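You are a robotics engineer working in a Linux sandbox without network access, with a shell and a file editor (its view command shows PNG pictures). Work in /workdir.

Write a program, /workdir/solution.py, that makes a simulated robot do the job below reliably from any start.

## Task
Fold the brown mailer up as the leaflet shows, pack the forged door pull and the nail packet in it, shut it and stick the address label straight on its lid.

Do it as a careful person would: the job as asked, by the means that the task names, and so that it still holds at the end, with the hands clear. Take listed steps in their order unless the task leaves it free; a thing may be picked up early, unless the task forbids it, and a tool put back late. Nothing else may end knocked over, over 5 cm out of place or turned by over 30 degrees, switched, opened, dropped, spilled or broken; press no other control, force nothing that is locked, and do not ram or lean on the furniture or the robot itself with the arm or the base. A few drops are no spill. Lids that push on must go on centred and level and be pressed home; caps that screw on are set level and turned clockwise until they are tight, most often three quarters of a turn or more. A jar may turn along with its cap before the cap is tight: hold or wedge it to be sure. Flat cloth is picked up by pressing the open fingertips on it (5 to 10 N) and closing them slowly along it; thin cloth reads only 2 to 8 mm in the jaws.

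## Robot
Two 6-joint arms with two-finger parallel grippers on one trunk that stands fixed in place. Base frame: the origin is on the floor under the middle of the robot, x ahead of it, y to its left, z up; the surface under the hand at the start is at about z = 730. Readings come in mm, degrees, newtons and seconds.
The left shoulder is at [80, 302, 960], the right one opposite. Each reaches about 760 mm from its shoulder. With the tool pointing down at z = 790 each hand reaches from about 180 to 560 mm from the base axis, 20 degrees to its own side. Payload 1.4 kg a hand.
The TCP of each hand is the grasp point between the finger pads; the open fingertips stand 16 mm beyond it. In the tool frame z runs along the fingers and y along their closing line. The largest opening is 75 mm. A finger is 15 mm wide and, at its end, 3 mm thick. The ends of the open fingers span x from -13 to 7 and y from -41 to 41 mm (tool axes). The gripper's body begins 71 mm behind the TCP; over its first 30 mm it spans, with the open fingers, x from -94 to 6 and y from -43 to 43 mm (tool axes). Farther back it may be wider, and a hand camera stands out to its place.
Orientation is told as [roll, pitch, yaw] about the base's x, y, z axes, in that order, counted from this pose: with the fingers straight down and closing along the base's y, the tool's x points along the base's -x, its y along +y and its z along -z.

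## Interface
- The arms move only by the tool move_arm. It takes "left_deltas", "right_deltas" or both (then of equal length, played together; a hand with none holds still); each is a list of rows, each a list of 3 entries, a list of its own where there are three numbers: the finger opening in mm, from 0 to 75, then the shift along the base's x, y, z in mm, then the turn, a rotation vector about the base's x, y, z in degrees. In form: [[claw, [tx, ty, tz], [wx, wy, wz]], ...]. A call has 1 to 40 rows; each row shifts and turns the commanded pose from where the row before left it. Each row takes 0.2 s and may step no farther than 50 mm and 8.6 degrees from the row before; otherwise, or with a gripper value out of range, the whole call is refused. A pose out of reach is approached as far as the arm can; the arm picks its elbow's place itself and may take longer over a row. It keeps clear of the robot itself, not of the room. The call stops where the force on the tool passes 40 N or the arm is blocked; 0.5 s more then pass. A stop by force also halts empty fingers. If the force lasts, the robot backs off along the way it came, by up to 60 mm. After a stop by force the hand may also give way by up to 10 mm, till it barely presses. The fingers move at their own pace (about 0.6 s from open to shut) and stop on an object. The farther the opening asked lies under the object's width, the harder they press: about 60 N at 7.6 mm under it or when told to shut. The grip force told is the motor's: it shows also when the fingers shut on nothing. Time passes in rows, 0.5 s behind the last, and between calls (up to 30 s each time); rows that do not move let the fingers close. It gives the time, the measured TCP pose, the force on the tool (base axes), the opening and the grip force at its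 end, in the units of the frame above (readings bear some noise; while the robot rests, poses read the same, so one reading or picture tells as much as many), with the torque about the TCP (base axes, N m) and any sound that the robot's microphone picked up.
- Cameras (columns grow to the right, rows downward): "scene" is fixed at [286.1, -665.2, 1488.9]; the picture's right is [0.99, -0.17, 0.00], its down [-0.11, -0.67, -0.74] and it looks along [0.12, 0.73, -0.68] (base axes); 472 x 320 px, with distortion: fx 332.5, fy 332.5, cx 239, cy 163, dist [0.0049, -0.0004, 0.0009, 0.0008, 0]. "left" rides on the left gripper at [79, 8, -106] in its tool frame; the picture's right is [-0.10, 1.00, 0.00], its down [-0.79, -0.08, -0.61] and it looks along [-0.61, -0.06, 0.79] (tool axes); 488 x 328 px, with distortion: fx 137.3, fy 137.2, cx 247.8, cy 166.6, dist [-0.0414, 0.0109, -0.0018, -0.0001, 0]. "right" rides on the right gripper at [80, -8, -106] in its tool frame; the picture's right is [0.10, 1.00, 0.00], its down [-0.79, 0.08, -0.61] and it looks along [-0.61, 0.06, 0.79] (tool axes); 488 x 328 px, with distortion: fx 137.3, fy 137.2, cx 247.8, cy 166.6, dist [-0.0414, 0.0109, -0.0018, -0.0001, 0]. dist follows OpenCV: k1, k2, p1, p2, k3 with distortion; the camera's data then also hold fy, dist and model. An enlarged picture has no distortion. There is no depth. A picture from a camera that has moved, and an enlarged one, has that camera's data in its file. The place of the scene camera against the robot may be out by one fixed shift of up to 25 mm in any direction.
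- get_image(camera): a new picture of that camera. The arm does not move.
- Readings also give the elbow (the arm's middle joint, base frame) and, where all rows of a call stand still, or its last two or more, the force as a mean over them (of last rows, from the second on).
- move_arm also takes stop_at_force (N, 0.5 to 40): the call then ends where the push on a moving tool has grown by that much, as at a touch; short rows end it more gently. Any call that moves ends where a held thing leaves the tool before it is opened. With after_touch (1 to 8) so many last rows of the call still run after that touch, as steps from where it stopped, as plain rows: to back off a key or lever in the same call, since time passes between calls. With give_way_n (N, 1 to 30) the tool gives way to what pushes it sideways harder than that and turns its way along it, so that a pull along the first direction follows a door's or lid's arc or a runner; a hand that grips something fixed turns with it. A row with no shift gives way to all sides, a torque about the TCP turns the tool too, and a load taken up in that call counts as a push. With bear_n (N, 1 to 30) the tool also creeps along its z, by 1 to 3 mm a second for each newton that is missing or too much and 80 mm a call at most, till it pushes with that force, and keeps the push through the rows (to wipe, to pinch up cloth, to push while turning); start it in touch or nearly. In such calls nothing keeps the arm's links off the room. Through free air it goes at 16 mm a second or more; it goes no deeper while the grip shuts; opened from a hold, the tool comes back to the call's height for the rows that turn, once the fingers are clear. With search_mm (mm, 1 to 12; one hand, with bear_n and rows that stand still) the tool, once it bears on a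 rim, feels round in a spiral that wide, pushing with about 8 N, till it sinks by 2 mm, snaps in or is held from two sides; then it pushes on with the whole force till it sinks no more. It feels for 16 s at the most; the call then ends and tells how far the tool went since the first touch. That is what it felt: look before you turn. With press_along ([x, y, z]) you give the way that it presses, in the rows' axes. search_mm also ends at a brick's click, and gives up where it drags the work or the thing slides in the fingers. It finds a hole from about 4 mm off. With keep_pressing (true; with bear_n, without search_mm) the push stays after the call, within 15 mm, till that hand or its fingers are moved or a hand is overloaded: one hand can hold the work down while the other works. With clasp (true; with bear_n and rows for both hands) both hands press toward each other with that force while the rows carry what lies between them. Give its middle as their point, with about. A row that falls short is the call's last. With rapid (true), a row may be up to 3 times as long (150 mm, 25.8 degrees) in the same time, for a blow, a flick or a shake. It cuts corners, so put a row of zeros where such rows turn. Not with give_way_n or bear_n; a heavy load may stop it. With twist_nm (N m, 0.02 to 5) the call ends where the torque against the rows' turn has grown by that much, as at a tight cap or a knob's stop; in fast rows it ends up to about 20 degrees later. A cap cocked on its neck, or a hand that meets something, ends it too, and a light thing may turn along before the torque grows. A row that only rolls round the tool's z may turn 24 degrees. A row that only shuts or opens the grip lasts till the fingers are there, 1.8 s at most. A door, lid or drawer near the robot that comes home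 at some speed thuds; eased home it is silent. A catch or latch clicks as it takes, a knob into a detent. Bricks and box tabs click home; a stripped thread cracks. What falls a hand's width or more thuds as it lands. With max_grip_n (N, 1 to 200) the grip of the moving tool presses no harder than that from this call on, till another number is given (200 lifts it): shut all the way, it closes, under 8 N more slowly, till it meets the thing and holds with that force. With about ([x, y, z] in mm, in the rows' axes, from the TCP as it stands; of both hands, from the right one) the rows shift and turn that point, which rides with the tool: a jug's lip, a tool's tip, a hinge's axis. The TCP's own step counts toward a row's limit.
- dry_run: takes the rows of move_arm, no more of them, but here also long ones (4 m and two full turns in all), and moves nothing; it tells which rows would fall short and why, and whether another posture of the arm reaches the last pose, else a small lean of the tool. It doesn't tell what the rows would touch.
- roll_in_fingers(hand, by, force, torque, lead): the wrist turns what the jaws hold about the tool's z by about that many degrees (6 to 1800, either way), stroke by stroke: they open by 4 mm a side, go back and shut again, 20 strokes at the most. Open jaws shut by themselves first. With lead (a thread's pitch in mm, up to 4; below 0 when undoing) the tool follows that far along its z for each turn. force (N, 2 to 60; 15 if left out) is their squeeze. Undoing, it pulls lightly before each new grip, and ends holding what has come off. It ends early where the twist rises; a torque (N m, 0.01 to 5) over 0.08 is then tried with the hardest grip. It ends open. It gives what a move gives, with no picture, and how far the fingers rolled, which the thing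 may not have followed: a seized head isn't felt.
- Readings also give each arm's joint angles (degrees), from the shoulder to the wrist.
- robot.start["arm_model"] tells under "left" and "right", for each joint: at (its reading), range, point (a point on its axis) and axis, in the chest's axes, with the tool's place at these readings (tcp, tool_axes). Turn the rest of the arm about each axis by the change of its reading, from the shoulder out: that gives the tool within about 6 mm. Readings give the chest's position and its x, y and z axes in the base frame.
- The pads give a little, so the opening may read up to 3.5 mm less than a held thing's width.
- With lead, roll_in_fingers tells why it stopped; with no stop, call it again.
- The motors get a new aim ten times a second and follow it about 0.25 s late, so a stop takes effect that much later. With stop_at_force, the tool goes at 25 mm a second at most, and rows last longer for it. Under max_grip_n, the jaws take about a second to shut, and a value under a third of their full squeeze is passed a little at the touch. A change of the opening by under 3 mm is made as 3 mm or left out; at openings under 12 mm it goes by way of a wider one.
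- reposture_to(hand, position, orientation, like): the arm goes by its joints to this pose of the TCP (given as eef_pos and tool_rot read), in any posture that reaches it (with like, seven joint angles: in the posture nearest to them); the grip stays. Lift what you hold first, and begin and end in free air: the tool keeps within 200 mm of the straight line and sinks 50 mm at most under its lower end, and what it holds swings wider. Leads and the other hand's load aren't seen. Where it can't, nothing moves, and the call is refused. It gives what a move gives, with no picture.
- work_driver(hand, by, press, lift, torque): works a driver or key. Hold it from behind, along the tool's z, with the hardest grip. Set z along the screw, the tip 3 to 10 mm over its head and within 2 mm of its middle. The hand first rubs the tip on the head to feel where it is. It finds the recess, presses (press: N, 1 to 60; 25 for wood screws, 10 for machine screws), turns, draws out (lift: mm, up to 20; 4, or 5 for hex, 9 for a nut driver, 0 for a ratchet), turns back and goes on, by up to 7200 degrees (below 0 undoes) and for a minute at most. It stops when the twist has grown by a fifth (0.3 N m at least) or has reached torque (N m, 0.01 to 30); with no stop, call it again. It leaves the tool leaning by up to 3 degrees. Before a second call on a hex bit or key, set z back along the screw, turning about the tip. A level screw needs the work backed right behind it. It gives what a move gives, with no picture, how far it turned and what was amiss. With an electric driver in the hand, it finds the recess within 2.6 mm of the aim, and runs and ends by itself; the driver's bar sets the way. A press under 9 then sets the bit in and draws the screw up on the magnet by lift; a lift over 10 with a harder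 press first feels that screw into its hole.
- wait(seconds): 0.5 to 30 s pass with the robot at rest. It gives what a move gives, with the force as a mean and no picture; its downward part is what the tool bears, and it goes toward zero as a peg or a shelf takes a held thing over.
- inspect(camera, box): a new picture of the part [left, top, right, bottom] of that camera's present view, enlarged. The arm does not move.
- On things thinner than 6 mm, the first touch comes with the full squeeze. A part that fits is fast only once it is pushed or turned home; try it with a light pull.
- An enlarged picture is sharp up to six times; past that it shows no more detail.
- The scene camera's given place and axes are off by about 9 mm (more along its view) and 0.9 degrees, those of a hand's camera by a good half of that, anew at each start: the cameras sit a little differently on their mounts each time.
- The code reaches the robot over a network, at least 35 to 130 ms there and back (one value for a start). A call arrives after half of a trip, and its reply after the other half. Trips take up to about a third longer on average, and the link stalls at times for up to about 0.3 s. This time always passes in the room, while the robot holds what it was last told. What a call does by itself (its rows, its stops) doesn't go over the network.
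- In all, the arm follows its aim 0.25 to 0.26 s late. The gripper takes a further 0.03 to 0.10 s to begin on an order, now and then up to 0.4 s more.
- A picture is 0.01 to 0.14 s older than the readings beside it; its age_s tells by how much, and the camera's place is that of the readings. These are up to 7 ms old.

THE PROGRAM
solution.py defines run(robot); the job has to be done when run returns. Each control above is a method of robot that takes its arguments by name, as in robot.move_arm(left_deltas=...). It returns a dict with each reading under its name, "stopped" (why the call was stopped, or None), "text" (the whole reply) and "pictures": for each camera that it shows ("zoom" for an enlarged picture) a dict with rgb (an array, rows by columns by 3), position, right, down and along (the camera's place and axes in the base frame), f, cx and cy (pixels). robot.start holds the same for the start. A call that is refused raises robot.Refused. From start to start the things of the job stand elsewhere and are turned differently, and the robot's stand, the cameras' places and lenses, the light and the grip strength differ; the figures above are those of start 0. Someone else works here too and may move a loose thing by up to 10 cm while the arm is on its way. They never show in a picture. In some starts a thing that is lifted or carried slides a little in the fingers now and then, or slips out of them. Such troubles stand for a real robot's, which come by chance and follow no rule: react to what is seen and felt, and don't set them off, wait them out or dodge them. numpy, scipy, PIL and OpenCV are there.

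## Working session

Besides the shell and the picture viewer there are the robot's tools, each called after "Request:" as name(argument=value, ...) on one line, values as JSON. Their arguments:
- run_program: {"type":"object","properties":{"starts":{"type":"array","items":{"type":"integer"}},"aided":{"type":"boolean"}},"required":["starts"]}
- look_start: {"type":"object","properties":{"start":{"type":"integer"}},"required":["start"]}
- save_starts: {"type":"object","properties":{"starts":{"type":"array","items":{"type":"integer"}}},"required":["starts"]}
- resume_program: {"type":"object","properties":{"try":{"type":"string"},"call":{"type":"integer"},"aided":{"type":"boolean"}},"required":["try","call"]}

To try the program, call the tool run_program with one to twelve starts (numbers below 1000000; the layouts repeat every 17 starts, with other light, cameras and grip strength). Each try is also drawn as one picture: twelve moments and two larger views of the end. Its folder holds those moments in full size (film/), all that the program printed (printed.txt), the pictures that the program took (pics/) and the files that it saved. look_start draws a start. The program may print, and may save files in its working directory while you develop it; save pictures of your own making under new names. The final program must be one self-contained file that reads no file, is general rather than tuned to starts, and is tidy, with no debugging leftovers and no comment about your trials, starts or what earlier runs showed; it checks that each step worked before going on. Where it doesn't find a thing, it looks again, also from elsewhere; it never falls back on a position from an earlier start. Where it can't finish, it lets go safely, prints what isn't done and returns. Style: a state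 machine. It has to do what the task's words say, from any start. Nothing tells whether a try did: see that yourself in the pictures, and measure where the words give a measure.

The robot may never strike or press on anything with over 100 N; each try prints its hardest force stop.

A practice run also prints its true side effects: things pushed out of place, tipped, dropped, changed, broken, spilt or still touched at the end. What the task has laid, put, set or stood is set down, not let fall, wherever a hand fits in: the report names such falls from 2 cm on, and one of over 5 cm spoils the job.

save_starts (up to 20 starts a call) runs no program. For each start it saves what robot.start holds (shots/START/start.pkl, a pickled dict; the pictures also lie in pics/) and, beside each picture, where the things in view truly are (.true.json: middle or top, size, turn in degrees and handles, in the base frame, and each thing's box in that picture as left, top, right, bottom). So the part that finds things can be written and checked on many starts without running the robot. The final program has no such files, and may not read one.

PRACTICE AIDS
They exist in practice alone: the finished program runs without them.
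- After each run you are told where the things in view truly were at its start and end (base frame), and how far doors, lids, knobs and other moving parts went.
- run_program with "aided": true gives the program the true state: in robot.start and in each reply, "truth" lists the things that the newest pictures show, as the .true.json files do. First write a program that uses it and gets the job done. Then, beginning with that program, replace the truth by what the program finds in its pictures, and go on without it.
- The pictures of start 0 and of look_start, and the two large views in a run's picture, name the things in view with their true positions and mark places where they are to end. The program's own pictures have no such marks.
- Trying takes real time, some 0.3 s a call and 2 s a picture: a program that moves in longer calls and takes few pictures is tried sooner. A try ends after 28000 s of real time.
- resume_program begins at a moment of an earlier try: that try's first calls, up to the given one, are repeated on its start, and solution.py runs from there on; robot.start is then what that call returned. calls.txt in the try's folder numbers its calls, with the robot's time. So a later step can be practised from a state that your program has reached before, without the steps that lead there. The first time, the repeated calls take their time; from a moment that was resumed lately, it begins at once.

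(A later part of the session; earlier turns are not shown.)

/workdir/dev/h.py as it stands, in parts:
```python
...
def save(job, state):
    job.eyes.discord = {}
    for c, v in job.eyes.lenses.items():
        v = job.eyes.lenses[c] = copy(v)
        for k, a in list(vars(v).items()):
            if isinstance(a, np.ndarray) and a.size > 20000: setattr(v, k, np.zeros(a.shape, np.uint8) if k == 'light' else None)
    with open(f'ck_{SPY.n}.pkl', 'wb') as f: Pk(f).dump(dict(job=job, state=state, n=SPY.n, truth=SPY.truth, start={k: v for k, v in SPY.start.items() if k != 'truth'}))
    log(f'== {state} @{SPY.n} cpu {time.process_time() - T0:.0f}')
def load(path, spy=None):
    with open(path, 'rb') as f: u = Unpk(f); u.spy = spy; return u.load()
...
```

```bash
cd /workdir && cmp solution.py old/final_108.py && ls runs/108_start212 runs/108_start212/film && ls runs/108_start212/pics | wc -l && ls runs/108_start212/pics | tail -8 && for s in 211 212 213 214 215 216 217 218 219 220 221 222; do echo "$s: $(cat runs/108_start$s/printed.txt | tr '\n' '|')"; done; head -5 runs/108_start212/calls.txt | cut -c1-200; cat pv
```

```text
runs/108_start212:
calls.txt
film
film.png
pics
printed.txt
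solution.py

runs/108_start212/film:
00_0s.png
01_47s.png
02_83s.png
03_173s.png
04_270s.png
05_381s.png
06_591s.png
07_776s.png
08_966s.png
09_1202s.png
10_1411s.png
11_1713s.png
466
910_zoom.json
910_zoom.png
911_zoom.json
911_zoom.png
912_zoom.json
912_zoom.png
913_zoom.json
913_zoom.png
211: 
212: front_wall: the front wall does not stay upright|
213: 
214: 
215: 
216: 
217: curl_lid: the lid has not lifted|
218: 
219: 
220: curl_lid: the pull has been moved|
221: 
222: 
1 0.1 s get_image
2 5.3 s move_arm
3 7.4 s move_arm
4 7.5 s get_image
5 11.2 s move_arm
#!/usr/bin/env python3
"""./pv RUN cols scale calls... : montage of logged pictures (a call number, or a-b)"""
import sys,pickle,numpy as np,cv2
from PIL import Image
L=pickle.load(open(f'/workdir/runs/{sys.argv[1]}/log.pkl','rb')); cols,sc=int(sys.argv[2]),float(sys.argv[3]); ims=[]
for a in sys.argv[4:]:
    lo,hi=int(a.split('-')[0]),int(a.split('-')[-1])
    for l in L:
        if lo<=l['n']<=hi:
            im=cv2.resize(l['pic']['rgb'],(int(488*sc),int(328*sc)),interpolation=cv2.INTER_AREA if sc<1 else cv2.INTER_CUBIC); cv2.putText(im,f"{l['n']} {l['cam']}",(3,14),0,.45,(255,255,0),1); ims.append(im)
while len(ims)%cols: ims.append(ims[0]*0)
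Image.fromarray(np.vstack([np.hstack(ims[k:k+cols]) for k in range(0,len(ims),cols)])).save('/workdir/v/m.png')
```

View /workdir/runs/108_start212/film.png

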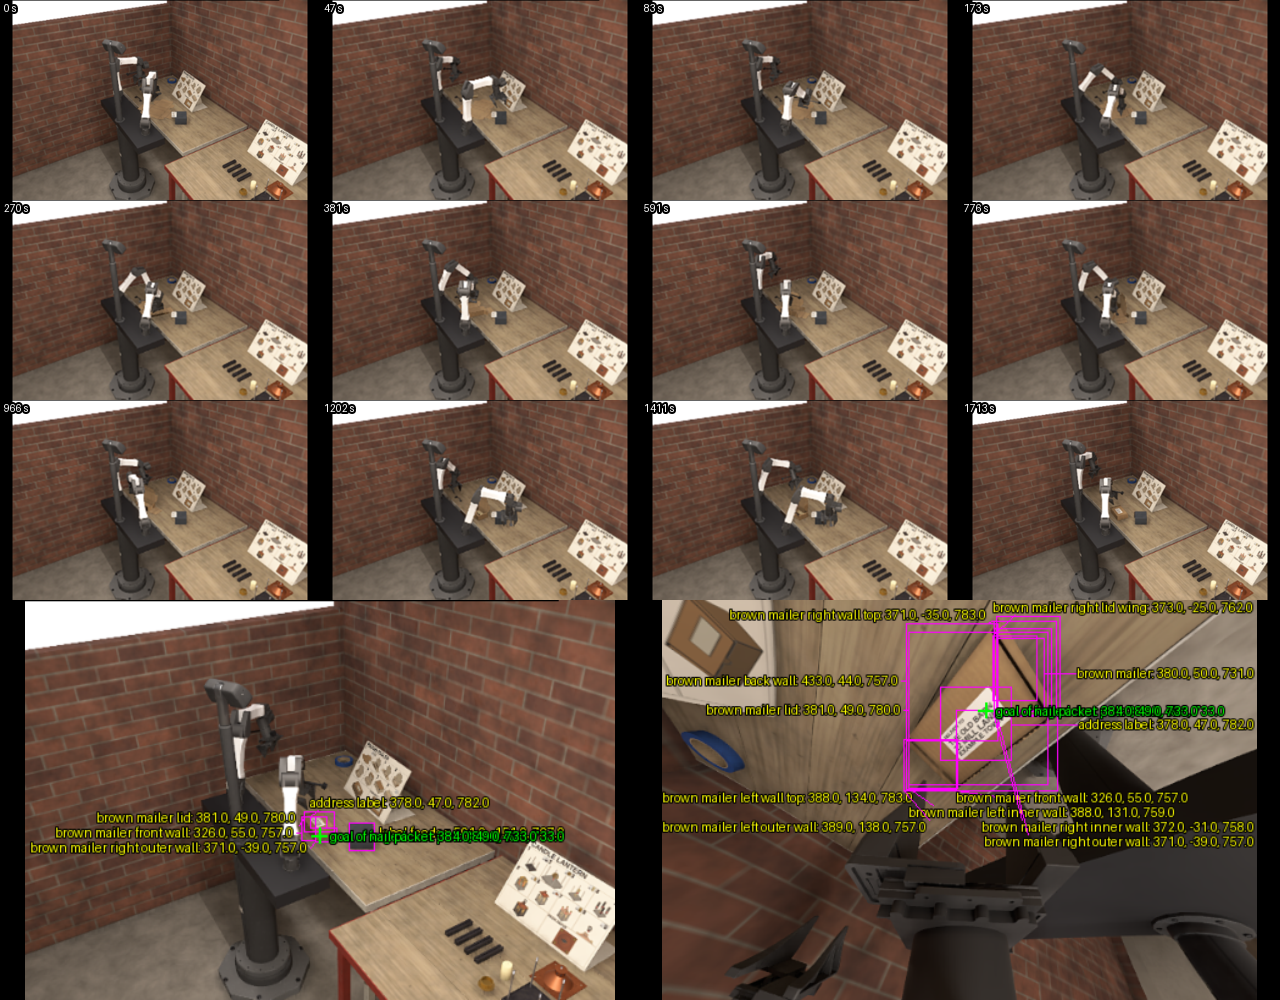

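```bash
cd /workdir && cat runs/108_start212/pics/913_zoom.json | head -c 600; echo; python3 - <<'EOF'
import glob,json,numpy as np,cv2
from PIL import Image
for s in (212,):
    fs=sorted(glob.glob(f'runs/108_start{s}/pics/*.png'),key=lambda f:int(f.split('/')[-1].split('_')[0]))
    print([f.split('/')[-1][:-4] for f in fs[-130:]])
    ims=[]
    for f in fs[-140::3]:
        im=cv2.resize(np.array(Image.open(f).convert('RGB')),(160,108),interpolation=cv2.INTER_AREA); cv2.putText(im,f.split('/')[-1][:-4],(2,10),0,.35,(255,255,0),1); ims.append(im)
    while len(ims)%8: ims.append(ims[0]*0)
    Image.fromarray(np.vstack([np.hstack(ims[k:k+8]) for k in range(0,len(ims),8)])).save('v/m.png')
EOF
```

```text
{"position": [374.8, -12.2, 1013.7], "right": [-0.7165, -0.6384, -0.2812], "down": [-0.6566, 0.4807, 0.5812], "along": [-0.2359, 0.6011, -0.7636], "f": 210.8, "cx": 225.4, "cy": 264.4, "age_s": 0.024}
['403_zoom', '405_zoom', '406_zoom', '412_zoom', '413_right', '414_zoom', '419_zoom', '420_right', '421_zoom', '431_left', '432_right', '433_zoom', '456_zoom', '457_zoom', '458_zoom', '472_zoom', '473_zoom', '474_zoom', '481_zoom', '482_zoom', '483_zoom', '496_zoom', '497_zoom', '498_zoom', '511_left', '512_zoom', '513_zoom', '519_zoom', '520_zoom', '521_zoom', '522_zoom', '523_zoom', '524_zoom', '538_zoom', '539_zoom', '540_zoom', '547_zoom', '548_zoom', '549_zoom', '555_zoom', '556_zoom', '557_zoom', '566_zoom', '567_zoom', '568_zoom', '594_zoom', '595_zoom', '596_zoom', '611_zoom', '612_zoom', '613_zoom', '616_left', '618_left', '621_left', '633_zoom', '635_zoom', '639_zoom', '640_zoom', '641_zoom', '644_left', '646_left', '650_left', '661_zoom', '663_zoom', '667_zoom', '668_zoom', '669_zoom', '677_zoom', '678_right', '679_zoom', '689_zoom', '690_right', '691_zoom', '703_zoom',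 '704_zoom', '705_zoom', '706_zoom', '707_zoom', '708_zoom', '716_zoom', '717_zoom', '718_zoom', '728_left', '729_zoom', '730_zoom', '744_zoom', '745_zoom', '746_zoom', '747_zoom', '748_zoom', '749_zoom', '762_zoom', '763_zoom', '764_zoom', '771_left', '772_zoom', '773_zoom', '789_zoom', '790_zoom', '791_zoom', '792_zoom', '793_zoom', '794_zoom', '795_zoom', '797_zoom', '798_zoom', '812_zoom', '813_zoom', '814_zoom', '822_zoom', '823_zoom', '824_zoom', '837_left', '838_zoom', '839_zoom', '856_zoom', '857_zoom', '858_zoom', '862_zoom', '864_zoom', '875_zoom', '876_zoom', '877_zoom', '882_zoom', '884_zoom', '886_zoom', '910_zoom', '911_zoom', '912_zoom', '913_zoom']
```

View /workdir/v/m.png

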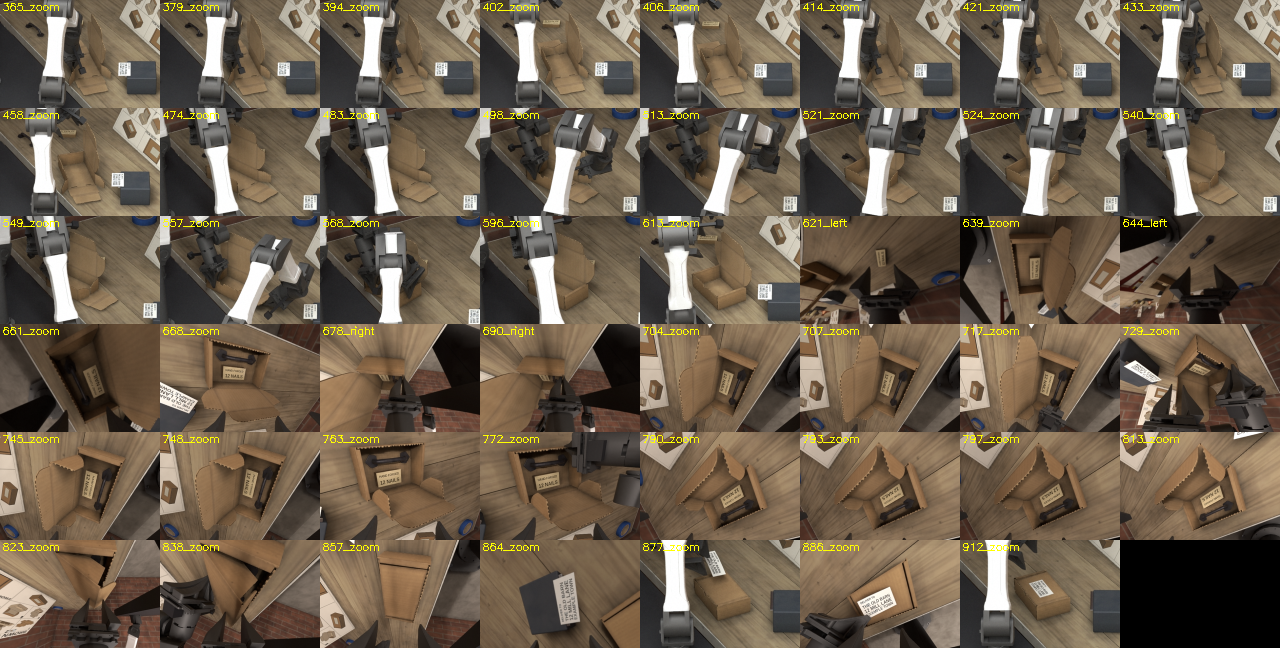

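```bash
cd /workdir && python3 - <<'EOF'
import glob,json,numpy as np,cv2
from PIL import Image
ims=[]
for s in range(211,223):
    fs=sorted(glob.glob(f'runs/108_start{s}/pics/*.png'),key=lambda f:int(f.split('/')[-1].split('_')[0]))
    def score(f):
        j=json.load(open(f[:-3]+'json')); p=np.array(j['position'])
        return -j['along'][2]-(5 if p[2]>1300 or 'zoom' not in f else 0)-max(0,p[0]-420)/200
    for f in (max(fs[-34:-23],key=score),fs[-1]):
        im=cv2.resize(np.array(Image.open(f).convert('RGB')),(240,180),interpolation=cv2.INTER_AREA); cv2.putText(im,f"{s} {f.split('/')[-1][:-9]}",(2,12),0,.45,(255,255,0),1); ims.append(im)
Image.fromarray(np.vstack([np.hstack(ims[k:k+6]) for k in range(0,len(ims),6)])).save('v/m.png')
EOF
```

```text
(no output)
```

View /workdir/v/m.png

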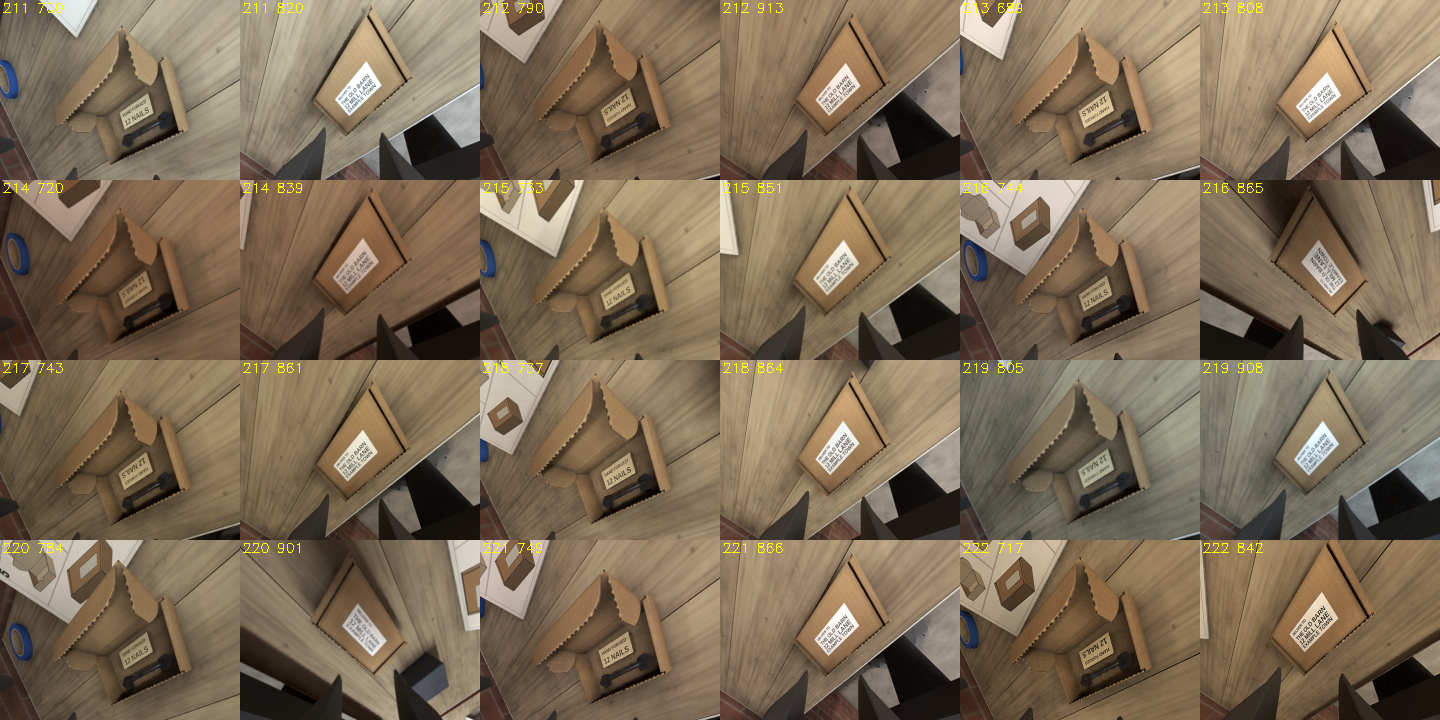

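```bash
cd /workdir && cmp solution.py runs/108_start222/solution.py && echo "same as tested" && python3 -m py_compile solution.py && grep -niE "trial|earlier run|practice|aided|truth|debug|np\.load|imread|imwrite|open\(" solution.py
```

```text
same as tested
```

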